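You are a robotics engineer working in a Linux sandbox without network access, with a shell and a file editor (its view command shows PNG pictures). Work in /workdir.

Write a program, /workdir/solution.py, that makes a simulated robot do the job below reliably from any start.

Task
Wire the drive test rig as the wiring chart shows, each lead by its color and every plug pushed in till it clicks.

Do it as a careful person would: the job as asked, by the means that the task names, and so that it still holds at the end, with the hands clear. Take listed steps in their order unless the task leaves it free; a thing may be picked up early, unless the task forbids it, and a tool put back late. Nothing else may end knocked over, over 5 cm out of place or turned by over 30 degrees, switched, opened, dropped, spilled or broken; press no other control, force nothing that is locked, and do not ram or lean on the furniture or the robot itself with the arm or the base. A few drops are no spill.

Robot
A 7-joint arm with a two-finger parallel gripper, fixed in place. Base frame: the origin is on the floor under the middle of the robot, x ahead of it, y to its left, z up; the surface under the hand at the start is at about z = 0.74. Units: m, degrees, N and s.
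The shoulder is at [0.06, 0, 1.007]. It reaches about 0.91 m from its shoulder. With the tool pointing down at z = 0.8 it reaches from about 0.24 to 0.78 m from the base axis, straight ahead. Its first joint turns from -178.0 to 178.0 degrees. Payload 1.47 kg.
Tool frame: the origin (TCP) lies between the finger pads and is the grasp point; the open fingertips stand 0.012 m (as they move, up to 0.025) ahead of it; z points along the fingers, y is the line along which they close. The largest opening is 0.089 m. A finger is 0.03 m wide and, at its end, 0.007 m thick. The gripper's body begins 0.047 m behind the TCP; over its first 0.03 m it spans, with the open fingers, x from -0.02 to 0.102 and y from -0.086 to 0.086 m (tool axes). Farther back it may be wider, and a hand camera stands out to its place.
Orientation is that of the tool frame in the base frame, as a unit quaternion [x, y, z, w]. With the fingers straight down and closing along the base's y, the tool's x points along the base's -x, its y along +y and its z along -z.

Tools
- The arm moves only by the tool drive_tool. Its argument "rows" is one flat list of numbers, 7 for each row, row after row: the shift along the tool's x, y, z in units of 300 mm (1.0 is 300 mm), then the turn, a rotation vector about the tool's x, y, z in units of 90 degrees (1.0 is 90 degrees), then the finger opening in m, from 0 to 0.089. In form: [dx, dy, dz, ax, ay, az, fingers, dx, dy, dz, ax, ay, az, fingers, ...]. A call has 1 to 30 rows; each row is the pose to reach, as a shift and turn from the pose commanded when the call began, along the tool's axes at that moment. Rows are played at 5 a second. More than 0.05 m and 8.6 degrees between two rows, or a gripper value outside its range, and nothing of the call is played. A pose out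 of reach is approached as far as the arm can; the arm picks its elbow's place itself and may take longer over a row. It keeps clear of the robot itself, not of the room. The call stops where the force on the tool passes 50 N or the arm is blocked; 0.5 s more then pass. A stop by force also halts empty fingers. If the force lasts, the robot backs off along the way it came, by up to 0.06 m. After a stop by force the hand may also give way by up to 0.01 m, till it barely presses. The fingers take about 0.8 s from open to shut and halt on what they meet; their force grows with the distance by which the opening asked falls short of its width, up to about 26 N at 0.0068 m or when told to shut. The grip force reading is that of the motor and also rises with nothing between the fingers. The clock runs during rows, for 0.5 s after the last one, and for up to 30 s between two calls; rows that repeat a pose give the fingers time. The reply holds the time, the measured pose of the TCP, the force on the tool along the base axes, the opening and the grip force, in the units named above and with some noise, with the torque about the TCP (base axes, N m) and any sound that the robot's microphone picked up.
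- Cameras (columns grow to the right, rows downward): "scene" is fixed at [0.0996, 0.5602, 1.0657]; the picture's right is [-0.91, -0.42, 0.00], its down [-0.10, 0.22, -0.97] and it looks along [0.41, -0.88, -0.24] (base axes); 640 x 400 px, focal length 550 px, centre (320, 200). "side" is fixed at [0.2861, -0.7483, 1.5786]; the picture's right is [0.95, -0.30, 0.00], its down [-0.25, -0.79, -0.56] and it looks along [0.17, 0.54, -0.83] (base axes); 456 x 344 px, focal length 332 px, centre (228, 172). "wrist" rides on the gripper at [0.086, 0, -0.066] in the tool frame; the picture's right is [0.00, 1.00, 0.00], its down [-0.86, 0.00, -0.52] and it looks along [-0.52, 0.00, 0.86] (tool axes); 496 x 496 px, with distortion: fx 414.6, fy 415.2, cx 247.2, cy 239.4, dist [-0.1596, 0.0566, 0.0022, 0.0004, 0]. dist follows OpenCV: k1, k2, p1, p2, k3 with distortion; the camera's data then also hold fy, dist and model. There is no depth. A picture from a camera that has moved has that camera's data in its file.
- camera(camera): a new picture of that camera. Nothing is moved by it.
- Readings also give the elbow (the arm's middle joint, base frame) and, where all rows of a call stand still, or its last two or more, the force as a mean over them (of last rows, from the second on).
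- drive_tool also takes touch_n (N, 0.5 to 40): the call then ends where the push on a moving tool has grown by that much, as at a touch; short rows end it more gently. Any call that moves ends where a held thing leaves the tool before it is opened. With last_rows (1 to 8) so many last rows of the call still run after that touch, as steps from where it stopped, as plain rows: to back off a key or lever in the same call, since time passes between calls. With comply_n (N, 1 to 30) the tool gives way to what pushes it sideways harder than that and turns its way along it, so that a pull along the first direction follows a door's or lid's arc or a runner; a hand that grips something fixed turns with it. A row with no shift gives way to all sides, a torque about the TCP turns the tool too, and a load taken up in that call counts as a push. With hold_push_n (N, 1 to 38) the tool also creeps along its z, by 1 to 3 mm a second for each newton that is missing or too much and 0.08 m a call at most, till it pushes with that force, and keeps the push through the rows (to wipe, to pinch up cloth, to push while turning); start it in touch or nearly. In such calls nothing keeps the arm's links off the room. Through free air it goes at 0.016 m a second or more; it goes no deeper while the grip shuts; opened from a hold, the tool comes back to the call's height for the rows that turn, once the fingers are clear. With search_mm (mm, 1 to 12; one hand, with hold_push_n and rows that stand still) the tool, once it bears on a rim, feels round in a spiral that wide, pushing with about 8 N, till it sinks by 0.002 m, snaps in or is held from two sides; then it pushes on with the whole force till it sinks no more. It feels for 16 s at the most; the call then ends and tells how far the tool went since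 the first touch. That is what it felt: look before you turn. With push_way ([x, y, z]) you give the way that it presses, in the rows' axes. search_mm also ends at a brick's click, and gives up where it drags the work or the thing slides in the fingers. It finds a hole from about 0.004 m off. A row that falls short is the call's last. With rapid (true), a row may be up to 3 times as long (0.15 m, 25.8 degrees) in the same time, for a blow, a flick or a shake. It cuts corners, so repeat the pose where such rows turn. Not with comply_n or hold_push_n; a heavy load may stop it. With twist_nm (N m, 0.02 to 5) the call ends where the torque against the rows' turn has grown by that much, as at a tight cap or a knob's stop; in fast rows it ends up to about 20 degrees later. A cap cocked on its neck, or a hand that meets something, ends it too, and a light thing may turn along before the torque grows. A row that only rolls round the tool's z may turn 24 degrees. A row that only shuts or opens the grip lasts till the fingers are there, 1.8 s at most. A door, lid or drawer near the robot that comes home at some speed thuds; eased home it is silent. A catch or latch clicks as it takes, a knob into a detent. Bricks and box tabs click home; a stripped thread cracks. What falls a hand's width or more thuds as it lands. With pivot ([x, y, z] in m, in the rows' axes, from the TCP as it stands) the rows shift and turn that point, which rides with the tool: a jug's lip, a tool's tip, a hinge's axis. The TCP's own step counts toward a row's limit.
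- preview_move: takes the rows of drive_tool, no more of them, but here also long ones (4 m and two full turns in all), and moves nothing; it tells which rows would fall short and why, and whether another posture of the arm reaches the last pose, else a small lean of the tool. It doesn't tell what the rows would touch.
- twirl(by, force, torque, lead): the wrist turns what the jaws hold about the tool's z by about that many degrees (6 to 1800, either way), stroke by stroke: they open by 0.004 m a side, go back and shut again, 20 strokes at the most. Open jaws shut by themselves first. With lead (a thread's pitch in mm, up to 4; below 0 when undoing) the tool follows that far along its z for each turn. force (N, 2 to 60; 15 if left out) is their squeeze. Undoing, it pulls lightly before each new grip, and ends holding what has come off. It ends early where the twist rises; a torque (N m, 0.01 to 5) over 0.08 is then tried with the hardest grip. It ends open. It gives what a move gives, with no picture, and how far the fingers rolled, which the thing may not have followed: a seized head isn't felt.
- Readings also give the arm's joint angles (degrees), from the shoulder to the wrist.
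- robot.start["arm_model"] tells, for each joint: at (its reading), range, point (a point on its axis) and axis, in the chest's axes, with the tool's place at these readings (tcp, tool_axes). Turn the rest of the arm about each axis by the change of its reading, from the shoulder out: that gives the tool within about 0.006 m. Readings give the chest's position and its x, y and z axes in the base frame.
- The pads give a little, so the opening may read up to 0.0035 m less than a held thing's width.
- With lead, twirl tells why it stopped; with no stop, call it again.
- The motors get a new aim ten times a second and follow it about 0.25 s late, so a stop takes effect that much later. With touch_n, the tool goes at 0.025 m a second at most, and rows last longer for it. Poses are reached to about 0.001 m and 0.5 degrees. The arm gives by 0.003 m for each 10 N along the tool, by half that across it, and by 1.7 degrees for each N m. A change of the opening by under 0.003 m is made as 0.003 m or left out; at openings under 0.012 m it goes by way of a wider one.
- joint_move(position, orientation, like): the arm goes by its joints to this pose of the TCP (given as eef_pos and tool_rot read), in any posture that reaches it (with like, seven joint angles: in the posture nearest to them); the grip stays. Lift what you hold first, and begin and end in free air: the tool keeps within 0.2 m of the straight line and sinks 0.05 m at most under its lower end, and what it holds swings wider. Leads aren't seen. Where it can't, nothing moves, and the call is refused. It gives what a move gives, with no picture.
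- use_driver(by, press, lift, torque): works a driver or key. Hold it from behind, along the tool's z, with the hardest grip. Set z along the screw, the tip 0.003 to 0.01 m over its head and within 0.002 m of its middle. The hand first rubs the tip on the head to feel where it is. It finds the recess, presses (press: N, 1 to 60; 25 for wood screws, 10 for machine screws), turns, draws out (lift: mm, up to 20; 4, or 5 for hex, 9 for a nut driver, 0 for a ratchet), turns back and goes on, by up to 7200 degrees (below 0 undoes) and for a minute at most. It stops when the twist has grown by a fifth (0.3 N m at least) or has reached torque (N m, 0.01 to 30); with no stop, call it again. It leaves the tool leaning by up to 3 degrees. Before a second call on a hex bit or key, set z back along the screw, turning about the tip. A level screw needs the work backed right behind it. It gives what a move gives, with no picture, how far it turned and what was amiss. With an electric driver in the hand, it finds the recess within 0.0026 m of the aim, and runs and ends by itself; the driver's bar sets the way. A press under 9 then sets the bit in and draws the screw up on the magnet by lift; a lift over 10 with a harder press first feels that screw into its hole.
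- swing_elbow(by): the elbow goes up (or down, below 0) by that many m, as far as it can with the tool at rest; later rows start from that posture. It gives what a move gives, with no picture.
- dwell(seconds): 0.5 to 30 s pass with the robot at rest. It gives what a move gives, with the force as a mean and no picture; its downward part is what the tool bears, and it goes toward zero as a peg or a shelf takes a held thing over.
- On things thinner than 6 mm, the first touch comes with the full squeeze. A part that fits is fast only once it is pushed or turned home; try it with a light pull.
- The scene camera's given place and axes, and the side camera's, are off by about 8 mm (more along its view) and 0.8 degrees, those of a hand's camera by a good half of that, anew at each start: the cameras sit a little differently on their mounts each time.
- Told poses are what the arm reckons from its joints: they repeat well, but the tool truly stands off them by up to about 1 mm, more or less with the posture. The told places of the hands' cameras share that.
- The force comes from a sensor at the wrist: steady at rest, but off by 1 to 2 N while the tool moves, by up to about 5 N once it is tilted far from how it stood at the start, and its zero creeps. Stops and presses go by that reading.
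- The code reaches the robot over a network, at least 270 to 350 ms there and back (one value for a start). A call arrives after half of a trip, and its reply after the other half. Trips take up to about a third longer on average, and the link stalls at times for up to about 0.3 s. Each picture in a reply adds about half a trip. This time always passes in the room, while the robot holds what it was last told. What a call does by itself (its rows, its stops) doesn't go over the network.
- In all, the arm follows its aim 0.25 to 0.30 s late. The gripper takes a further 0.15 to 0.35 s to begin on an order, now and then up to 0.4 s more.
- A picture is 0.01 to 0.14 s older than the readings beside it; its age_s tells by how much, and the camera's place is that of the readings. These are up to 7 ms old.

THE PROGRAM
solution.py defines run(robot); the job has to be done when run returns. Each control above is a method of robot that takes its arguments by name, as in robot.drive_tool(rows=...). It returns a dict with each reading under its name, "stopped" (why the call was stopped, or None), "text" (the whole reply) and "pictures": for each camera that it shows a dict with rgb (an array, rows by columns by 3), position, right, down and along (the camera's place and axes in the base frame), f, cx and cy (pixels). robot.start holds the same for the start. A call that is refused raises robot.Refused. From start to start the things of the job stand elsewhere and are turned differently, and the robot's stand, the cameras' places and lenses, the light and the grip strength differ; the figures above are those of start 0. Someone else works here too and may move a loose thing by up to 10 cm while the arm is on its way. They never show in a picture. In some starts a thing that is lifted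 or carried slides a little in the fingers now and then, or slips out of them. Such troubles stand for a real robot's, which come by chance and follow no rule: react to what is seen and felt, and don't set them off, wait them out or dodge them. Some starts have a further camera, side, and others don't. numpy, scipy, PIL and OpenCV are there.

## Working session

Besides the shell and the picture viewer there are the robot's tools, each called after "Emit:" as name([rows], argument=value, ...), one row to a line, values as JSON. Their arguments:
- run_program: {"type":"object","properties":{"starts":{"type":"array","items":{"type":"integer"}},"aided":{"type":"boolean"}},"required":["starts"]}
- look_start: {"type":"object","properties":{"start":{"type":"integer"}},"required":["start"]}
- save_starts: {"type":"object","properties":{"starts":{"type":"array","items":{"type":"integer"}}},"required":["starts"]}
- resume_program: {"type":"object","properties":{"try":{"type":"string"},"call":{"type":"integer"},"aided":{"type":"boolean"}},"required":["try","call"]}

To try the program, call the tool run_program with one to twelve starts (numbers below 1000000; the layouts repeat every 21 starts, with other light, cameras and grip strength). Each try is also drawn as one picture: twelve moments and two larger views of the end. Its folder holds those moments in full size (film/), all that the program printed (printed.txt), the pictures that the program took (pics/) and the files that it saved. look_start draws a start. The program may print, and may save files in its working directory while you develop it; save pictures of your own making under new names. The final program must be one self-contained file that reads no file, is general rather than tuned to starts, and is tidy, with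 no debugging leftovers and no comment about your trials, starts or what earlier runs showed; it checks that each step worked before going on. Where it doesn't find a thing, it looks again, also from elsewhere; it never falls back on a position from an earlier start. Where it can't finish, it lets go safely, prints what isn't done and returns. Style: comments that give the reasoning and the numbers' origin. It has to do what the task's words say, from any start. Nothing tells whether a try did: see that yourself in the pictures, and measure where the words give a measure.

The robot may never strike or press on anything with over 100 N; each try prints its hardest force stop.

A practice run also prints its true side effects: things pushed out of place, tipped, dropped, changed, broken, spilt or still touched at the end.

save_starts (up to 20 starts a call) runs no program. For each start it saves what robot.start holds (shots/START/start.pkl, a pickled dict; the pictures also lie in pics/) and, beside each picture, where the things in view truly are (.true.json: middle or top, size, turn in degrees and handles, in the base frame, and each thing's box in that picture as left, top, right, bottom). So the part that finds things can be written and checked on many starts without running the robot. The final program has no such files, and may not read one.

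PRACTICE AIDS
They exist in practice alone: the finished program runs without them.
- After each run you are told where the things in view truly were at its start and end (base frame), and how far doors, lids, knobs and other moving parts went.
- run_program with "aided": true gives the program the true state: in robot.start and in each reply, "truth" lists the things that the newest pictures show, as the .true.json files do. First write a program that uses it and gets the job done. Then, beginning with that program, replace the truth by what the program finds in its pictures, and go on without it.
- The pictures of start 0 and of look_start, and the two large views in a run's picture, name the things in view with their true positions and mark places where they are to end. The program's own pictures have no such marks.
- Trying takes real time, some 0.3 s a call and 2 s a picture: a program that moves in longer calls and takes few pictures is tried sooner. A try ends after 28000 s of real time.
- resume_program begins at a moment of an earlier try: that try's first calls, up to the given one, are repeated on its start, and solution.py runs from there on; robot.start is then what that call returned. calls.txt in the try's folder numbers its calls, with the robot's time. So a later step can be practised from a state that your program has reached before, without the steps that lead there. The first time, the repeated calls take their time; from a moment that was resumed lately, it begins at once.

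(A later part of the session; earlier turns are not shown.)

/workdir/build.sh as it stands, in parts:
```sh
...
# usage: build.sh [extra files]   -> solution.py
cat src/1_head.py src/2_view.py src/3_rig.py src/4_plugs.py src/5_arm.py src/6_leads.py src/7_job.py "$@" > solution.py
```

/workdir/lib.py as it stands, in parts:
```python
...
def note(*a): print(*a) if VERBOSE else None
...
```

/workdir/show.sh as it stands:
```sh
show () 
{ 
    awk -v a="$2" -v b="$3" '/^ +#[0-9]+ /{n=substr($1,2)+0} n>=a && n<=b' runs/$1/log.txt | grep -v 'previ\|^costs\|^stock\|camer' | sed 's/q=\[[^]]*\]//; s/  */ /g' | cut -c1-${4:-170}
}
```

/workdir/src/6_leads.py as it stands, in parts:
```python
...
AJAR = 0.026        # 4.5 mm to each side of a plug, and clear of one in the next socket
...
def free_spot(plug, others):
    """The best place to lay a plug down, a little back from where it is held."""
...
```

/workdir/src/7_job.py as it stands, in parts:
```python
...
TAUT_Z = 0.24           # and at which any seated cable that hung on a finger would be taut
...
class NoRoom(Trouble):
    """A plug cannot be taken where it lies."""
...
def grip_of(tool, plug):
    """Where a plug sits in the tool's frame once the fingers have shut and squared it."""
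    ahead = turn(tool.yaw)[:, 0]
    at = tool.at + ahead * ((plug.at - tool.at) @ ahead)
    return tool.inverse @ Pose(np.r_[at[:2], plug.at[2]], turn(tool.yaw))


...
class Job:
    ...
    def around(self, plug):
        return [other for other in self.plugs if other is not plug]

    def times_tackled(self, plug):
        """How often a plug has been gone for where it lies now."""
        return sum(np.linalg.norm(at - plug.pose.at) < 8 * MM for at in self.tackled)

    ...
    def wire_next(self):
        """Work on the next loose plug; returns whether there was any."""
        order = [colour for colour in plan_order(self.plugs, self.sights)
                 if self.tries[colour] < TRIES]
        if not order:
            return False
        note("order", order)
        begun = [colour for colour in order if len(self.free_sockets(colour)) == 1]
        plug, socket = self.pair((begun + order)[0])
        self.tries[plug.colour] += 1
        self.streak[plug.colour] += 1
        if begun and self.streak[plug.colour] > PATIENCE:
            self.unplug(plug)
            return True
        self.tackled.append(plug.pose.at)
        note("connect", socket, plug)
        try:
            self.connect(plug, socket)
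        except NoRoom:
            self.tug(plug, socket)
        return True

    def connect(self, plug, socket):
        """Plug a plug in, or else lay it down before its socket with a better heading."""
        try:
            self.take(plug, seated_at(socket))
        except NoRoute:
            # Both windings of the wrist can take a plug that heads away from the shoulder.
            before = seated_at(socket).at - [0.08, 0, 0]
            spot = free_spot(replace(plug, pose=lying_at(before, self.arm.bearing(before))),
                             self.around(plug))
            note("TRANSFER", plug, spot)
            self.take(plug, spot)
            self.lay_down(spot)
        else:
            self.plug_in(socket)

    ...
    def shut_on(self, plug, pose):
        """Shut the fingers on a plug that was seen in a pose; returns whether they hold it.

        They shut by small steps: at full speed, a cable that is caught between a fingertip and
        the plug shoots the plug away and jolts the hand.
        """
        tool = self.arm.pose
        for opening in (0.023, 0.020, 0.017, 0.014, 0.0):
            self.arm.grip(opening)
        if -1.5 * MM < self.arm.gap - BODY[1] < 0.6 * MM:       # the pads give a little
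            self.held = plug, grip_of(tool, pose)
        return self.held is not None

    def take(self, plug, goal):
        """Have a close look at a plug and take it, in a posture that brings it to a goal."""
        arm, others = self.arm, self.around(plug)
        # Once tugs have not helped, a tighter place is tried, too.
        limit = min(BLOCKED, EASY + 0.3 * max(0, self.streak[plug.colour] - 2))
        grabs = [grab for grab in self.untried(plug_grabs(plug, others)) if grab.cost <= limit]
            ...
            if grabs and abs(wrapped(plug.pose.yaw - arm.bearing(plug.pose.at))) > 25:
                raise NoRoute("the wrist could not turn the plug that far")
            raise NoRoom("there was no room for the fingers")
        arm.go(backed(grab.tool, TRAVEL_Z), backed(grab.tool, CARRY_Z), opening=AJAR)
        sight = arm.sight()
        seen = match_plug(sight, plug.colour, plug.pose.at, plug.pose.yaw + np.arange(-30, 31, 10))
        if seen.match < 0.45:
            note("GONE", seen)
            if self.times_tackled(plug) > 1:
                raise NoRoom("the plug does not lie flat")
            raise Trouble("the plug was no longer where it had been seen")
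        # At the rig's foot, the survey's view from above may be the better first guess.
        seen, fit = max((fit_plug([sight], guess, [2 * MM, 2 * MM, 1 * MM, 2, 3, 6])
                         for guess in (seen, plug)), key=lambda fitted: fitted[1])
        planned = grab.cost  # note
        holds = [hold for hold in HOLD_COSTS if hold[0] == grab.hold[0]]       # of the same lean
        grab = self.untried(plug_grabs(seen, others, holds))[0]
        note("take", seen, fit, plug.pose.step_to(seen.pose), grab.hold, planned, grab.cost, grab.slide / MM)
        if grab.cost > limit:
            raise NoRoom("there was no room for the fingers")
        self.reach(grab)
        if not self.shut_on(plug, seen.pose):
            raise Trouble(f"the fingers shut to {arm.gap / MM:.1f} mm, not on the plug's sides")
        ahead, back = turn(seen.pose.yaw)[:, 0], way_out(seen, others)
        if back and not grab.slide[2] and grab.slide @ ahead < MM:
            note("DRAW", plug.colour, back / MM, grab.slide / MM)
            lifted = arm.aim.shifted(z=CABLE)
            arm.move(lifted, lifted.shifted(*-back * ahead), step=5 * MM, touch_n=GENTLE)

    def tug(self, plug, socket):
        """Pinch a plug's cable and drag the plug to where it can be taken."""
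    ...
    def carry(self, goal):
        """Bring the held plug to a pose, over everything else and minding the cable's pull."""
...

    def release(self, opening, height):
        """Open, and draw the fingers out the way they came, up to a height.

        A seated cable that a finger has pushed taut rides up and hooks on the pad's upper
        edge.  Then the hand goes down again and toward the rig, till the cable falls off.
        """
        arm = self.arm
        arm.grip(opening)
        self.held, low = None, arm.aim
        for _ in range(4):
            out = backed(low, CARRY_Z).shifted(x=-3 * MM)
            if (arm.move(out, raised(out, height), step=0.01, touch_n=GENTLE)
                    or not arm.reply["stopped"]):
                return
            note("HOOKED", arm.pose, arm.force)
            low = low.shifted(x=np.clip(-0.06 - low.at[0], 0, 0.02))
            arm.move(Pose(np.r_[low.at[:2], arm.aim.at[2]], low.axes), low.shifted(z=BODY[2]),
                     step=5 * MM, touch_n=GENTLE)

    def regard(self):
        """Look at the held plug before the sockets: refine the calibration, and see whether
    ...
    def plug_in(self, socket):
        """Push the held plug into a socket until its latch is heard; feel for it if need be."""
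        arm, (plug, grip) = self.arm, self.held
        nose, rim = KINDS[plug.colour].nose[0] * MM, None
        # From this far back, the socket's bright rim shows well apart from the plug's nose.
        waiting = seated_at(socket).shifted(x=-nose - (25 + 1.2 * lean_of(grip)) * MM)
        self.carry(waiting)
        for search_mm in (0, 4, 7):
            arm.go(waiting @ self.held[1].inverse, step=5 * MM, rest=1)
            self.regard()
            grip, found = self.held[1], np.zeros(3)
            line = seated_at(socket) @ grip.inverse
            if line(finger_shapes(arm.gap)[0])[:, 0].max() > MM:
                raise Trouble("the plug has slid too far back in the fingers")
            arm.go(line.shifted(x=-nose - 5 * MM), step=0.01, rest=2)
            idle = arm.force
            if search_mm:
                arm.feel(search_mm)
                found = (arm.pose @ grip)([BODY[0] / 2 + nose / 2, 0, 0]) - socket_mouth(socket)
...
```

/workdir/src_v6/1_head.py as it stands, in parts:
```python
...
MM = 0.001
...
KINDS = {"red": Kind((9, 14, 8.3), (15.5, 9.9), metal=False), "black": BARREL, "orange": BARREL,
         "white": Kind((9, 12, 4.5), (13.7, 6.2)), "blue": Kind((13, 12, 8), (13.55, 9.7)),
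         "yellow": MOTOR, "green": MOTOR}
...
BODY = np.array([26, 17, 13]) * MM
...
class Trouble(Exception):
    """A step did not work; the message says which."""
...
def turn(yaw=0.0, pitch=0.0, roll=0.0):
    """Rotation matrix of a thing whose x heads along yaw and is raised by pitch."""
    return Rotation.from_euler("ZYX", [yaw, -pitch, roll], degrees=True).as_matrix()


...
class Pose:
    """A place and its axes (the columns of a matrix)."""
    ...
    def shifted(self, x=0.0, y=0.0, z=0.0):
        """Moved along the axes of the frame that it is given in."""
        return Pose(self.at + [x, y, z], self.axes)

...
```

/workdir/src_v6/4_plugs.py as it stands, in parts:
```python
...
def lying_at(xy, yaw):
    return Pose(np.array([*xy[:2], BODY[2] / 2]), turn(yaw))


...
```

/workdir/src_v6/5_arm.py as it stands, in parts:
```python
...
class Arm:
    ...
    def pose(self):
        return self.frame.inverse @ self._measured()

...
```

```bash
cd /workdir && python - <<'EOF'
import re
p='src/7_job.py'; s=open(p).read()
old=s[s.index("        self.tackled.append(plug.pose.at)\n"):s.index("    def connect(self, plug, socket):")]
new='''        self.tackled.append(plug.pose.at)
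        note("connect", socket, plug)
        with suppress(NoRoom):
            if self.times_tackled(plug) % 3:        # else it has twice been gone for in vain
                self.connect(plug, socket)
                return True
        self.tug(plug, socket)
        return True

'''
s=s.replace(old,new)
s=s.replace('''            if self.times_tackled(plug) > 1:
                raise NoRoom("the plug does not lie flat")
''','')
s=s.replace('''        if not self.shut_on(plug, seen.pose):
            raise Trouble(f"the fingers shut to {arm.gap / MM:.1f} mm, not on the plug's sides")
''','''        if not self.shut_on(plug, seen.pose):
            if abs(arm.gap - BODY[2]) < MM:
                self.tip_over(plug, seen.pose)
                raise Trouble("the plug stood on its narrow side")
            raise Trouble(f"the fingers shut to {arm.gap / MM:.1f} mm, not on the plug's sides")
''')
s=s.replace('''    def release(self, opening, height):
''','''    def tip_over(self, plug, pose):
        """Lay flat a plug that stands on its narrow side between the shut fingers.

        Rolled by over 37 degrees, it settles on its broad side.  The rolled hand needs 15 mm
        more height and a place clear of the seated plugs.  The cable's twist may favour either
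        way round, so they take turns.
        """
        self.held = plug, grip_of(self.arm.pose, pose)
        spot = free_spot(replace(plug, pose=lying_at([-0.12, pose.at[1]], pose.yaw)),
                         self.around(plug))
        roll = turn(roll=55 * (-1) ** self.tries[plug.colour])
        note("TIP", spot, self.tries[plug.colour])
        self.carry(Pose(spot.at + [0, 0, 0.015], spot.axes @ roll))
        self.release(AJAR, TAUT_Z)

    def release(self, opening, height):
''')
open(p,'w').write(s)
EOF
sed -i 's/^def body(job): only(job, \[.orange.\], 5)/def body(job): only(job, ["orange"], 0)/' src/exp.py; grep -n "^def body\|job.filled" src/exp.py | cut -c1-200; cat runs/035_start63/loud.txt | cut -c1-150 | head -40; grep -n "^stock" runs/035_start63/log.txt | cut -c1-400 | sed -n '3,6p'
```

```text
11:def body(job): only(job, ["orange"], 0)
17:    job.filled = set(['BATTERY OUT', 'POWER HUB IN', 'POWER HUB 2', 'CONTROLLER SENS', 'GYRO OUT'])
#12 DOUBT CONTROLLER SENS 0.052556425 0
#12 DOUBT GYRO OUT 0.23064154 0
#12 UNPLUG POWER HUB 2 orange<[ -25.2 -142.     6.5] y40.0 p0.0 r0.0>0.91 <[-100.   -42.     6.5] y45.0 p0.0 r0.0>
#25 POP
#41 DOUBT CONTROLLER SENS 0.22860034 0
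#41 DOUBT GYRO OUT 0.23101637 0
#42 TUG orange<[-15.3 -85.9   6.5] y60.0 p0.0 r0.0>0.90 <[ -73.6 -189.4   26.3] y66.0 p0.0 r0.0> 5.945 [0. 0. 0.] [-20. -45.   0.]
#61 DOUBT CONTROLLER SENS 0.27766937 0
#61 DOUBT GYRO OUT 0.35187352 0
#62 TUG orange<[ -34.8 -122.5    6.5] y60.0 p0.0 r0.0>0.91 <[ -82.7 -204.6   26.3] y56.0 p0.0 r0.0> 2.435 [0. 0. 0.] [-70. -30.   0.]
#91 TROUBLE the fingers shut to 12.9 mm, not on the plug's sides
#115 TROUBLE the fingers shut to 13.3 mm, not on the plug's sides
#139 TROUBLE the fingers shut to 13.3 mm, not on the plug's sides
#163 TROUBLE the fingers shut to 12.9 mm, not on the plug's sides
#187 TROUBLE the fingers shut to 13.3 mm, not on the plug's sides
#211 TROUBLE the fingers shut to 12.9 mm, not on the plug's sides
#235 TROUBLE the fingers shut to 13.3 mm, not on the plug's sides
#259 TROUBLE the fingers shut to 12.9 mm, not on the plug's sides
#283 TROUBLE the fingers shut to 13.3 mm, not on the plug's sides
#307 TROUBLE the fingers shut to 13.3 mm, not on the plug's sides
#331 TROUBLE the fingers shut to 12.9 mm, not on the plug's sides
#355 TROUBLE the fingers shut to 13.3 mm, not on the plug's sides
#379 TROUBLE the fingers shut to 12.9 mm, not on the plug's sides
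82:stock [red<[-13.    0.   42.5] y-0.0 p0.0 r0.0>0.00, red<[-13.  -72.   42.5] y-0.0 p0.0 r0.0>0.00, white<[ -13.  -291.    42.5] y-0.0 p0.0 r0.0>0.00, white<[ -13.  -352.5   42.5] y-0.0 p0.0 r0.0>0.00, black<[ -84.6 -145.3    6.5] y-30.0 p-0.0 r0.0>0.85, black<[ -63.6 -103.     6.5] y-30.0 p-0.0 r0.0>0.82, orange<[ -34.8 -122.5    6.5] y60.0 p0.0 r0.0>0.91, orange<[-105.   -60.1    6.5] y80.0 p0
110:stock [red<[-13.    0.   42.5] y-0.0 p0.0 r0.0>0.00, red<[-13.  -72.   42.5] y-0.0 p0.0 r0.0>0.00, white<[ -13.  -291.    42.5] y-0.0 p0.0 r0.0>0.00, white<[ -13.  -352.5   42.5] y-0.0 p0.0 r0.0>0.00, black<[ -63.6 -103.     6.5] y-30.0 p-0.0 r0.0>0.86, black<[-110.7 -163.6    6.5] y-40.0 p-0.0 r0.0>0.84, orange<[ -70.2 -174.4    6.5] y50.0 p0.0 r0.0>0.92, orange<[-108.   -55.     6.5] y60.0 p
142:stock [red<[-13.    0.   42.5] y-0.0 p0.0 r0.0>0.00, red<[-13.  -72.   42.5] y-0.0 p0.0 r0.0>0.00, white<[ -13.  -291.    42.5] y-0.0 p0.0 r0.0>0.00, white<[ -13.  -352.5   42.5] y-0.0 p0.0 r0.0>0.00, black<[-114.9 -166.6    6.5] y-50.0 p-0.0 r0.0>0.87, black<[ -63.9 -101.8    6.5] y-30.0 p-0.0 r0.0>0.87, orange<[ -68.1 -174.1    6.5] y50.0 p0.0 r0.0>0.93, orange<[-108.3  -55.6    6.5] y60.0 p
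174:stock [red<[-13.    0.   42.5] y-0.0 p0.0 r0.0>0.00, red<[-13.  -72.   42.5] y-0.0 p0.0 r0.0>0.00, white<[ -13.  -291.    42.5] y-0.0 p0.0 r0.0>0.00, white<[ -13.  -352.5   42.5] y-0.0 p0.0 r0.0>0.00, black<[ -63.6 -103.     6.5] y-30.0 p-0.0 r0.0>0.87, black<[-115.2 -167.5    6.5] y-50.0 p-0.0 r0.0>0.86, orange<[ -66.6 -175.9    6.5] y50.0 p0.0 r0.0>0.94, orange<[-108.   -55.     6.5] y60.0 p
```

```bash
cd /workdir && sed -i "s/'POWER HUB IN', 'POWER HUB 2', 'CONTROLLER SENS'/'POWER HUB IN', 'CONTROLLER SENS'/" src/exp.py && sed -i 's/^def body(job): only(job, \["orange"\], 0)/def body(job):\n    job.do(); print(job.tries, job.filled, job.unsound)/' src/exp.py && ./build.sh src/exp.py src/dev_tail.py && python -c "import solution"
```

```text
(no output)
```

Emit:
resume_program(try="035_start63", call=389)

```text
start 63: the program ran to its end; ended at 2992 s after 991 calls; force stops 0; side effects: none; picture: runs/036_start63/film.png
truly, at the start (base frame, m): red lead middle [0.282, 0.014, 0.743]; red plug middle [0.377, 0.033, 0.747], turned -93.0 degrees; red plug middle [0.375, -0.015, 0.746], turned -93.0 degrees; black lead middle [0.397, 0.023, 0.743]; black plug middle [0.496, 0.001, 0.746], turned -117.0 degrees; black plug middle [0.475, -0.042, 0.746], turned -117.0 degrees; orange lead middle [0.349, -0.193, 0.743]; orange plug middle [0.449, -0.114, 0.746], turned -65.0 degrees; orange plug middle [0.475, -0.157, 0.746], turned -64.0 degrees; white lead middle [0.363, -0.204, 0.745]; white plug middle [0.458, -0.21, 0.747], turned -110.0 degrees; white plug middle [0.444, -0.257, 0.746], turned -109.0 degrees; blue lead middle [0.338, -0.394, 0.743]; blue plug middle [0.435, -0.326, 0.746], turned -67.0 degrees; blue plug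 middle [0.454, -0.37, 0.746], turned -67.0 degrees; yellow lead middle [0.399, -0.478, 0.743]
truly, at the end (base frame, m): red lead middle [0.457, 0.058, 0.762]; red plug middle [0.546, 0.103, 0.782], turned -89.0 degrees; red plug middle [0.546, 0.031, 0.781], turned -90.0 degrees; black lead middle [0.452, -0.056, 0.76]; black plug middle [0.547, -0.009, 0.782], turned -90.0 degrees; black plug middle [0.546, -0.107, 0.781], turned -91.0 degrees; orange lead middle [0.428, -0.167, 0.75]; orange plug middle [0.465, -0.117, 0.751], turned 126.0 degrees; orange plug middle [0.441, -0.062, 0.75], turned 80.0 degrees; white lead middle [0.455, -0.213, 0.764]; white plug middle [0.547, -0.188, 0.782], turned -90.0 degrees; white plug middle [0.545, -0.249, 0.781], turned -91.0 degrees; blue lead middle [0.45, -0.26, 0.764]; blue plug middle [0.547, -0.149, 0.782], turned -86.0 degrees; blue plug middle [0.549, -0.351, 0.782], turned -90.0 degrees; yellow lead middle [0.458, -0.444, 0.763]
Setback: the plug stood on its narrow side.
Setback: the plug stood on its narrow side.
Setback: the plug stood on its narrow side.
Setback: the plug stood on its narrow side.
Setback: something lay in the fingers' way.
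Setback: the fingers shut to 20.9 mm, not on the plug's sides.
Setback: the fingers shut to 20.9 mm, not on the plug's sides.
Setback: the fingers shut to 21.3 mm, not on the plug's sides.
Setback: the fingers shut to 21.3 mm, not on the plug's sides.
Setback: the fingers shut to 20.9 mm, not on the plug's sides.
Setback: the fingers shut to 19.4 mm, not on the plug's sides.
Setback: the plug stood on its narrow side.
Setback: the fingers shut to 20.5 mm, not on the plug's sides.
Setback: the fingers shut to 6.8 mm, not on the plug's sides.
Setback: the plug stood on its narrow side.
Setback: the way was blocked.
Setback: the plug stood on its narrow side.
Setback: something lay in the fingers' way.
{'red': 0, 'black': 2, 'orange': 22, 'white': 0, 'blue': 2, 'yellow': 2, 'green': 3} {'BATTERY OUT', 'GYRO OUT', 'MOTOR DRIVER DATA', 'POWER HUB 1', 'MOTOR A IN', 'CONTROLLER DATA', 'MOTOR DRIVER A', 'POWER HUB IN', 'CONTROLLER PWR', 'MOTOR DRIVER B', 'CONTROLLER SENS', 'MOTOR B IN'} []
wall 1835 cpu 363 calls 991
```

```bash
cd /workdir && cut -c1-150 runs/036_start63/loud.txt | grep -v DOUBT | head -50; cat t_seq.py | head -30
```

```text
#100 TIP <[-120.  -190.5    6.5] y45.0 p0.0 r0.0> 1
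#103 TROUBLE the plug stood on its narrow side
#131 TIP <[-120.  -174.7    6.5] y45.0 p0.0 r0.0> 2
#134 TROUBLE the plug stood on its narrow side
#158 TIP <[-120.  -173.9    6.5] y45.0 p0.0 r0.0> 3
#161 TROUBLE the plug stood on its narrow side
#189 TIP <[-120.  -174.6    6.5] y45.0 p0.0 r0.0> 4
#192 HOOKED <[-111.5 -192.6   35.5] y44.7 p0.1 r54.6> [-0.9  0.3  1.2]
#194 HOOKED <[-110.7 -192.7   36.1] y44.3 p0.2 r54.5> [-1.6  0.4  1.4]
#196 HOOKED <[-109.3 -193.4   37. ] y44.4 p0.2 r54.6> [-0.4  0.5  0.9]
#198 HOOKED <[-108.  -193.9   37.5] y44.5 p0.2 r54.7> [-1.1  0.9  0.9]
#199 TROUBLE the plug stood on its narrow side
#201 HOOKED <[-107.9 -194.1   37.7] y45.0 p0.1 r55.0> [-1.2  0.4  0.8]
#203 HOOKED <[-107.6 -194.4   37.6] y45.0 p0.1 r54.7> [-1.4  0.6  1.4]
#205 HOOKED <[-107.7 -194.1   37.9] y44.9 p0.1 r54.8> [-1.2  0.5  0.5]
#207 HOOKED <[-107.4 -194.4   37.9] y45.0 p0.1 r54.7> [-1.9  0.6  2. ]
#225 TROUBLE something lay in the fingers' way
#249 TROUBLE the fingers shut to 20.9 mm, not on the plug's sides
#273 TROUBLE the fingers shut to 20.9 mm, not on the plug's sides
#297 TROUBLE the fingers shut to 21.3 mm, not on the plug's sides
#321 TROUBLE the fingers shut to 21.3 mm, not on the plug's sides
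#345 TROUBLE the fingers shut to 20.9 mm, not on the plug's sides
#360 TUG orange<[-138.  -113.2    6.5] y110.0 p0.0 r0.0>0.73 <[-156.4 -280.9   28.9] y50.0 p-12.0 r0.0> 2.575 [0. 0. 0.] [-70. -60.   0.]
#463 TROUBLE the fingers shut to 19.4 mm, not on the plug's sides
#487 TIP <[-120.  -146.2    6.5] y45.0 p0.0 r0.0> 13
#490 TROUBLE the plug stood on its narrow side
#507 TUG orange<[ -49.5 -128.5    6.5] y50.0 p0.0 r0.0>0.90 <[ -71.  -156.1   26.3] y57.0 p0.0 r0.0> 2.096 [0. 0. 0.] [-45. -30.   0.]
#540 SLID orange [-0.0009  0.      0.0009  0.      6.9902 -0.    ]
#575 TROUBLE the fingers shut to 20.5 mm, not on the plug's sides
#599 TROUBLE the fingers shut to 6.8 mm, not on the plug's sides
#623 TIP <[-120.  -173.8    6.5] y45.0 p0.0 r0.0> 18
#626 TROUBLE the plug stood on its narrow side
#650 TIP <[-120.  -165.7    6.5] y45.0 p0.0 r0.0> 19
#651 JOLT <[-136.7 -168.1   84.6] y64.3 p5.4 r-37.5> [ 0.32  0.32 -0.37] 0.013
#652 JOLT <[-136.3 -167.9   85. ] y64.2 p5.2 r-37.5> [ 0.32  0.12 -0.27] 0.013
#652 TROUBLE the way was blocked
#678 TIP <[-120.  -157.2    6.5] y45.0 p0.0 r0.0> 20
#681 HOOKED <[ -94.8 -194.4   54.1] y45.4 p-0.2 r55.3> [-0.2  0.4  0.1]
#683 HOOKED <[ -91.9 -176.1   53.7] y44.5 p0.2 r55.1> [-0.1 -0.4 -0.4]
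#685 HOOKED <[ -91.5 -176.5   54.2] y44.5 p0.2 r55.1> [-1.5 -0.   1.9]
#687 HOOKED <[ -91.5 -177.1   54.2] y44.5 p0.2 r55.1> [-1.3  0.1  2.1]
#688 TROUBLE the plug stood on its narrow side
#690 HOOKED <[ -89.4 -179.2   56.8] y44.5 p0.2 r55.1> [ 0.7  0.  -0.1]
#692 HOOKED <[ -89.6 -179.4   57.1] y44.5 p0.3 r55.1> [ 0.4 -0.3 -0.2]
#694 HOOKED <[ -89.6 -179.4   56.8] y44.5 p0.3 r55.1> [ 0.2  0.3 -0.6]
#696 HOOKED <[ -89.5 -179.3   57.2] y44.5 p0.3 r55.1> [ 0.5  0.  -0.2]
#709 UNPLUG MOTOR DRIVER PWR orange<[-124.5 -170.8    6.5] y90.0 p0.0 r0.0>0.87 <[-100.  -220.8    6.5] y45.0 p0.0 r0.0>
#720 POP
#740 TUG orange<[ -91.2 -226.3    6.5] y70.0 p0.0 r0.0>0.73 <[-105.2 -263.6   28.9] y67.5 p-12.0 r0.0> 2.808 [11.48 27.72  0.  ] [-70. -15.   0.]
#743 TROUBLE something lay in the fingers' way
# usage: t_seq.py run:start:call_from:call_to:s_centre ...   (one row each)
from lib import *
import sys
rows=[];N=6
for a in sys.argv[1:]:
    run,s,c0,c1,sc=a.split(':'); d=f"runs/{run}_start{s}"; sc=int(sc)
    S=[x for x in stocks(d) if int(c0)<=x['call']<=int(c1)][:N]; row=[]
    for x in S:
        im=mosaic(x["pics"],*x["cal"],0.01)
        for p in x['plugs']:
            if not p.socket: poly(im,p.pose(box((-.013,.013),(-.0085,.0085),(0,))[[0,1,3,2,0]]),(255,0,255))
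        l=int(np.clip(130+sc-160,0,im.shape[1]-320)); im=im[20:340,l:l+320].copy()
        act=[(k,v) for k,v in x['notes'] if k.split()[0] in('connect','ASIDE','TUG')]
        cv2.putText(im,f"{s} #{x['call']} "+(' '.join([act[0][0][:3],act[0][1][0] if isinstance(act[0][1][0],str) else act[0][1][0].colour]) if act else ''),(3,312),0,0.45,(255,255,0),1)
        row.append(im)
    rows.append(row)
W=max(map(len,rows))
cv2.imwrite('v/a.png',np.vstack([np.hstack(r+[0*r[0]]*(W-len(r))) for r in rows])[...,::-1])
```

View /workdir/runs/036_start63/film.png

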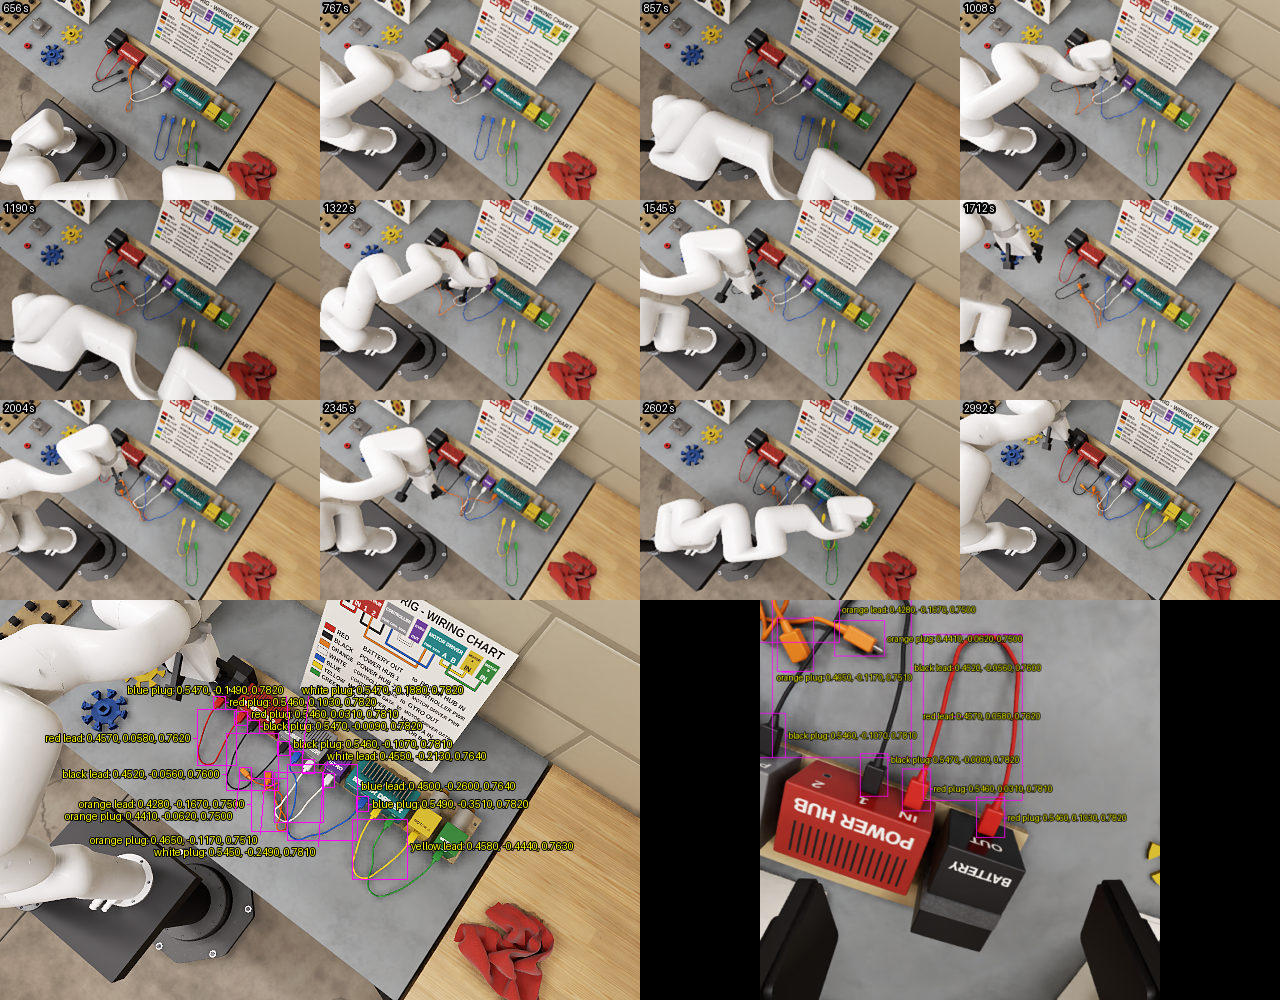

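```bash
cd /workdir && . ./show.sh && show 036_start63 189 196 230; python - <<'EOF'
p='src/7_job.py'; s=open(p).read()
a=s.index("    def tip_over(self"); b=s.index("    def release(self")
s=s[:a]+s[b:]
s=s.replace('''            if abs(arm.gap - BODY[2]) < MM:
                self.tip_over(plug, seen.pose)
                raise Trouble("the plug stood on its narrow side")
''','')
s=s.replace('''            self.held = plug, grip_of(tool, pose)
        return self.held is not None
''','''            self.held = plug, grip_of(tool, pose)
        elif abs(self.arm.gap - BODY[2]) < MM and KINDS[plug.colour].round:
            # A twisted cable has stood it on its narrow side, but a barrel fits any way up.
            note("SIDE", plug)
            rise = 0 if plug.socket else (BODY[1] - BODY[2]) / 2
            self.held = plug, grip_of(tool, pose.shifted(z=rise))
        return self.held is not None
''')
s=s.replace('''            self.regard()
''','''            if arm.gap > BODY[1:].mean():       # else it is on its side, and looks different
                self.regard()
''')
open(p,'w').write(s)
EOF
sed -i 's/^    job.do(); print(job.tries, job.filled, job.unsound)/    global TRIES; TRIES = 5; only(job, ["orange"], 0)/' src/exp.py; ./build.sh src/exp.py src/dev_tail.py && python -c "import solution"
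```

```text
 #189 drive t=1291.7 p=[0.457, -0.0779, 0.7675] F=[-0.03, -0.61, 0.52] gap=0.0133 
TIP <[-120. -174.6 6.5] y45.0 p0.0 r0.0> 4
 #190 drive t=1298.9 p=[0.4484, -0.0876, 0.7745] F=[0.0, 0.0, 1.7] gap=0.0133 
 #191 drive t=1300.4 p=[0.4482, -0.0878, 0.774] F=[-0.37, 0.41, 2.19] gap=0.0258 
 #192 drive t=1301.7 p=[0.4487, -0.0893, 0.7755] F=[-0.9, 0.3, 1.2] gap=0.0258 stopped in row 2: the force on the tool changed by as much as was asked; the commanded pos 
HOOKED <[-111.5 -192.6 35.5] y44.7 p0.1 r54.6> [-0.9 0.3 1.2]
 #193 drive t=1303.0 p=[0.4492, -0.0888, 0.7758] F=[-0.6, 0.5, 0.4] gap=0.0258 stopped in row 2: the force on the tool changed by as much as was asked; the commanded pos 
 #194 drive t=1304.3 p=[0.4495, -0.0894, 0.7761] F=[-1.6, 0.4, 1.4] gap=0.0258 stopped in row 1: the force on the tool changed by as much as was asked; the commanded pos 
HOOKED <[-110.7 -192.7 36.1] y44.3 p0.2 r54.5> [-1.6 0.4 1.4]
 #195 drive t=1305.6 p=[0.4498, -0.0894, 0.7766] F=[-0.9, -0.1, 0.7] gap=0.0258 stopped in row 2: the force on the tool changed by as much as was asked; the commanded pos 
 #196 drive t=1306.9 p=[0.4509, -0.0901, 0.777] F=[-0.4, 0.5, 0.9] gap=0.0258 stopped in row 2: the force on the tool changed by as much as was asked; the commanded pos 
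HOOKED <[-109.3 -193.4 37. ] y44.4 p0.2 r54.6> [-0.4 0.5 0.9]
```

Emit:
resume_program(try="035_start63", call=389)

```text
start 63: the program ran to its end; ended at 1177 s after 137 calls; force stops 0; side effects: none; picture: runs/037_start63/film.png
truly, at the start (base frame, m): red lead middle [0.282, 0.014, 0.743]; red plug middle [0.377, 0.033, 0.747], turned -93.0 degrees; red plug middle [0.375, -0.015, 0.746], turned -93.0 degrees; black lead middle [0.397, 0.023, 0.743]; black plug middle [0.496, 0.001, 0.746], turned -117.0 degrees; black plug middle [0.475, -0.042, 0.746], turned -117.0 degrees; orange lead middle [0.349, -0.193, 0.743]; orange plug middle [0.449, -0.114, 0.746], turned -65.0 degrees; orange plug middle [0.475, -0.157, 0.746], turned -64.0 degrees; white lead middle [0.363, -0.204, 0.745]; white plug middle [0.458, -0.21, 0.747], turned -110.0 degrees; white plug middle [0.444, -0.257, 0.746], turned -109.0 degrees; blue lead middle [0.338, -0.394, 0.743]; blue plug middle [0.435, -0.326, 0.746], turned -67.0 degrees; blue plug middle [0.454, -0.37, 0.746], turned -67.0 degrees; yellow lead middle [0.399, -0.478, 0.743]
truly, at the end (base frame, m): red lead middle [0.456, 0.064, 0.763]; red plug middle [0.546, 0.103, 0.782], turned -89.0 degrees; red plug middle [0.546, 0.031, 0.781], turned -89.0 degrees; black lead middle [0.394, 0.01, 0.743]; black plug middle [0.499, -0.01, 0.746], turned -115.0 degrees; black plug middle [0.46, -0.07, 0.746], turned -125.0 degrees; orange lead middle [0.449, -0.184, 0.771]; orange plug middle [0.546, -0.049, 0.781], turned -171.0 degrees; orange plug middle [0.547, -0.31, 0.782], turned -94.0 degrees; white lead middle [0.478, -0.255, 0.769]; white plug middle [0.545, -0.191, 0.782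], turned -80.0 degrees; white plug middle [0.545, -0.25, 0.782], turned -90.0 degrees; blue lead middle [0.338, -0.394, 0.743]; blue plug middle [0.435, -0.326, 0.746], turned -67.0 degrees; blue plug middle [0.454, -0.37, 0.746], turned -67.0 degrees; yellow lead middle [0.399, -0.478, 0.743]
{'red': 0, 'black': 0, 'orange': 5, 'white': 0, 'blue': 0, 'yellow': 0, 'green': 0}
#12 DOUBT CONTROLLER SENS 0.3625664 0
#22 SIDE orange<[ -69.3 -173.8  6.5] y50.0 p0.0 r0.0>0.92
#50 DOUBT CONTROLLER SENS 0.05923356 0
#51 TUG orange<[-108.  -55.   6.5] y60.0 p0.0 r0.0>0.80 <[-121.3 -205.
#70 DOUBT CONTROLLER SENS 0.052566826 0
#71 TUG orange<[-115.5 -58.3  6.5] y80.0 p0.0 r0.0>0.81 <[-118. -211.9
#90 DOUBT CONTROLLER SENS 0.06582045 0
#100 SIDE orange<[-123.  -83.5  6.5] y90.0 p0.0 r0.0>0.83
#112 BLOCKED POWER HUB 2 0 [-3.5 -0.17 0.28] 0.013
#116 FELT POWER HUB 2 4 [ 5.64 -0.19 -7.27] <[ -22.8 -152.2  60.9] y0.
#136 DOUBT CONTROLLER SENS 0.046553854 0
wall 299 cpu 74 calls 137
```

```bash
cd /workdir && . ./show.sh && show 037_start63 100 124 200
```

```text
 #100 drive t=1095.0 p=[0.4375, 0.0105, 0.7729] F=[-0.66, -0.24, 0.27] gap=0.0133 
SIDE orange<[-123. -83.5 6.5] y90.0 p0.0 r0.0>0.83
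 #101 drive t=1101.6 p=[0.4888, -0.0492, 0.8072] F=[-0.5, -0.2, 0.1] gap=0.0133 
 #102 drive t=1102.9 p=[0.4886, -0.0491, 0.8072] F=[-0.3, -0.22, 0.16] gap=0.0133 
 #103 drive t=1105.0 p=[0.5209, -0.0491, 0.8073] F=[-0.56, -0.27, 0.22] gap=0.0133 
push -14.900 [14.73 0.3 -0.65] [-0. -0. -0.] None
 #104 drive t=1106.7 p=[0.5233, -0.0486, 0.8069] F=[-0.52, -0.01, 0.1] gap=0.0133 
push -12.400 [12.33 -0.2 -0.25] [-0.04 -0.26 0.12] None
 #105 drive t=1108.3 p=[0.5259, -0.0489, 0.8066] F=[-0.5, -0.06, 0.17] gap=0.0133 
push -9.900 [9.73 0.09 0.05] [-0.06 -0.21 0.05] None
 #106 drive t=1110.0 p=[0.5286, -0.049, 0.8068] F=[-0.58, -0.33, 0.24] gap=0.0133 
push -7.400 [ 7.03 0.19 -0.15] [ 0.0199 0.06 -0.02 ] None
 #107 drive t=1111.7 p=[0.5311, -0.0487, 0.8067] F=[-0.3, -0.45, 0.37] gap=0.0133 
push -4.900 [ 4.53 -0.12 -0.05] [-0.26 0.18 -0.15] None
 #108 drive t=1113.4 p=[0.5322, -0.049, 0.8065] F=[-2.9, -0.01, 0.9] gap=0.0133 
push -2.400 [3.43 0.18 0.15] [ 2.34 -0.26 -0.68] None
 #109 drive t=1115.1 p=[0.5324, -0.049, 0.8065] F=[-7.44, -0.36, 2.18] gap=0.0133 
push 0.100 [3.23 0.18 0.15] [ 6.88 0.1 -1.96] None
 #110 drive t=1116.7 p=[0.5325, -0.0489, 0.8063] F=[-12.54, -0.95, 4.11] gap=0.0133 
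push 2.600 [3.13 0.08 0.35] [11.98 0.7 -3.89] None
 #111 drive t=1118.4 p=[0.5326, -0.049, 0.8065] F=[-18.05, -0.28, 5.54] gap=0.0133 
push 5.100 [3.03 0.18 0.15] [17.49 0.05 -5.32] None
 #112 drive t=1120.3 p=[0.5323, -0.0491, 0.807] F=[-4.9, 0.2, -0.7] gap=0.0133 
BLOCKED POWER HUB 2 0 [-3.5 -0.17 0.28] 0.013
 #113 drive t=1122.4 p=[0.5165, -0.0494, 0.8095] F=[-0.3, -0.4, 0.2] gap=0.0133 
 #114 drive t=1124.7 p=[0.489, -0.0493, 0.8069] F=[-0.1, -0.5, 0.3] gap=0.0133 
 #115 drive t=1126.7 p=[0.521, -0.0484, 0.8067] F=[-0.24, -0.38, 0.27] gap=0.0133 
 #116 drive t=1134.9 p=[0.5375, -0.049, 0.8008] F=[-7.39, -0.1, 1.53] gap=0.0129 stopped in row 10: it sank and bears again, or is held from two sides; the commanded pose {'the tool went since the fir
FELT POWER HUB 2 4 [ 5.64 -0.19 -7.27] <[ -22.8 -152.2 60.9] y0.1 p-7.3 r-0.3>
push 1.900 [-1.87 -0.02 -1.42] [ 7.15 -0.27 -1.26] None
 #117 drive t=1136.6 p=[0.5366, -0.0491, 0.8] F=[-8.56, -0.5, 4.32] gap=0.0129 
push 4.400 [-0.97 0.08 -0.62] [ 8.32 0.14 -4.05] None
 #118 drive t=1138.3 p=[0.5367, -0.0491, 0.8001] F=[-14.87, 0.05, 7.38] gap=0.0129 
push 6.900 [-1.07 0.08 -0.72] [14.63 -0.4 -7.11] None
 #119 drive t=1140.0 p=[0.5371, -0.049, 0.8002] F=[-17.54, -0.47, 7.37] gap=0.0129 
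push 9.400 [-1.47 -0.02 -0.82] [17.3 0.13 -7.1 ] None
 #120 drive t=1141.6 p=[0.5378, -0.049, 0.8004] F=[-19.63, -0.31, 6.76] gap=0.0129 
push 11.900 [-2.17 -0.02 -1.02] [19.39 -0.03 -6.49] None
 #121 drive t=1143.3 p=[0.5415, -0.0489, 0.8001] F=[-15.69, -0.69, 3.39] gap=0.0129 {'heard': 'snap'}
push 14.400 [-5.87 -0.13 -0.72] [15.45 0.34 -3.12] snap
 #122 drive t=1145.0 p=[0.5413, -0.0489, 0.7999] F=[-4.0, -1.0, -3.8] gap=0.0129 
 #123 drive t=1146.9 p=[0.5413, -0.049, 0.8] F=[-0.66, -0.73, 0.41] gap=0.0258 
 #124 drive t=1148.8 p=[0.5378, -0.0491, 0.8251] F=[-0.5, 0.1, 0.5] gap=0.0258 
```

View /workdir/runs/037_start63/film.png

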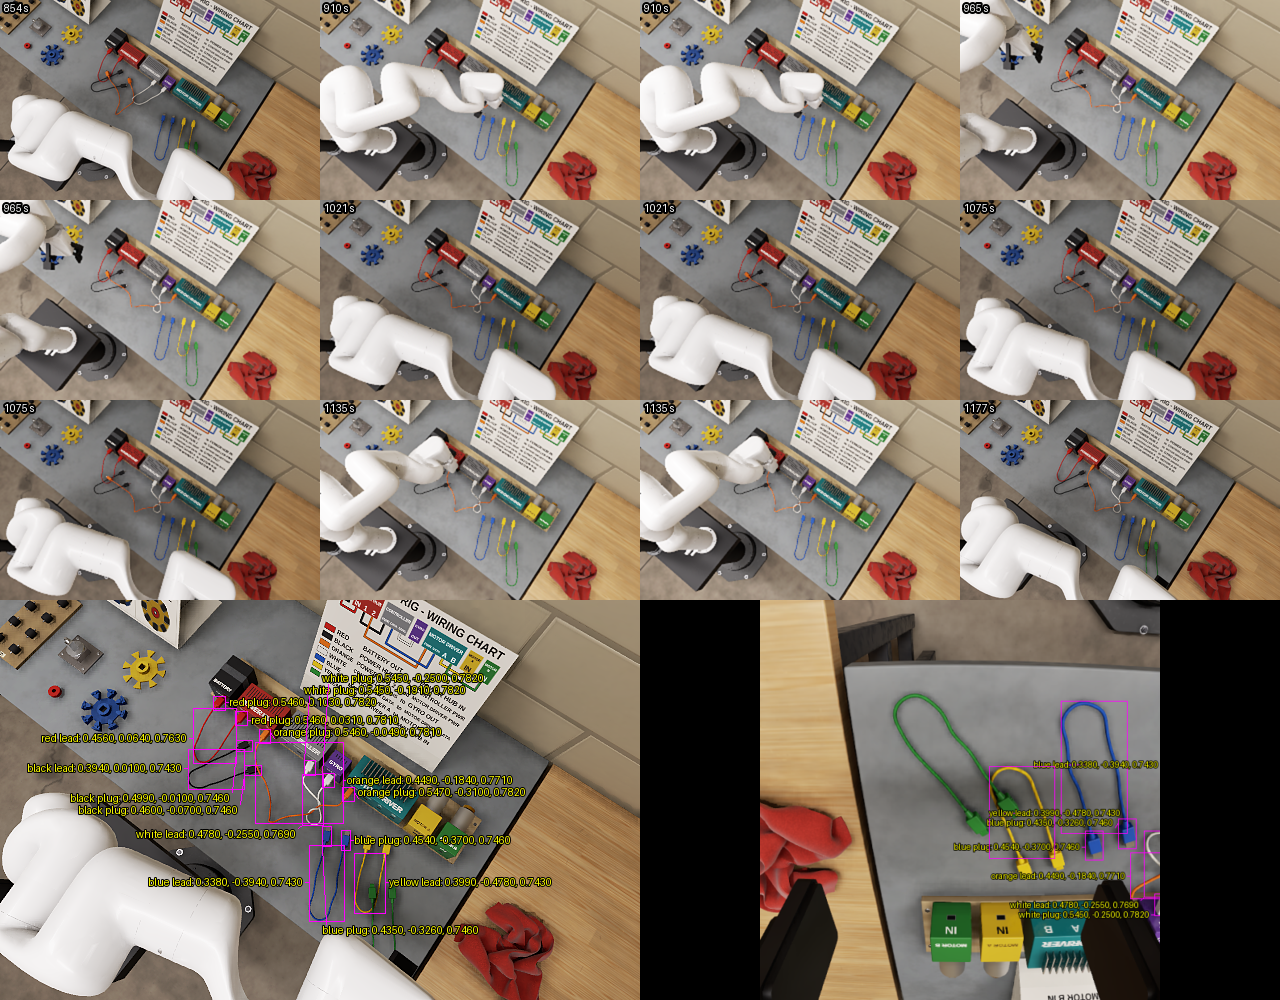

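```bash
cd /workdir && cp -r src src_v7 && ./build.sh src/dev_tail.py && python -c "import solution"
```

```text
(no output)
```

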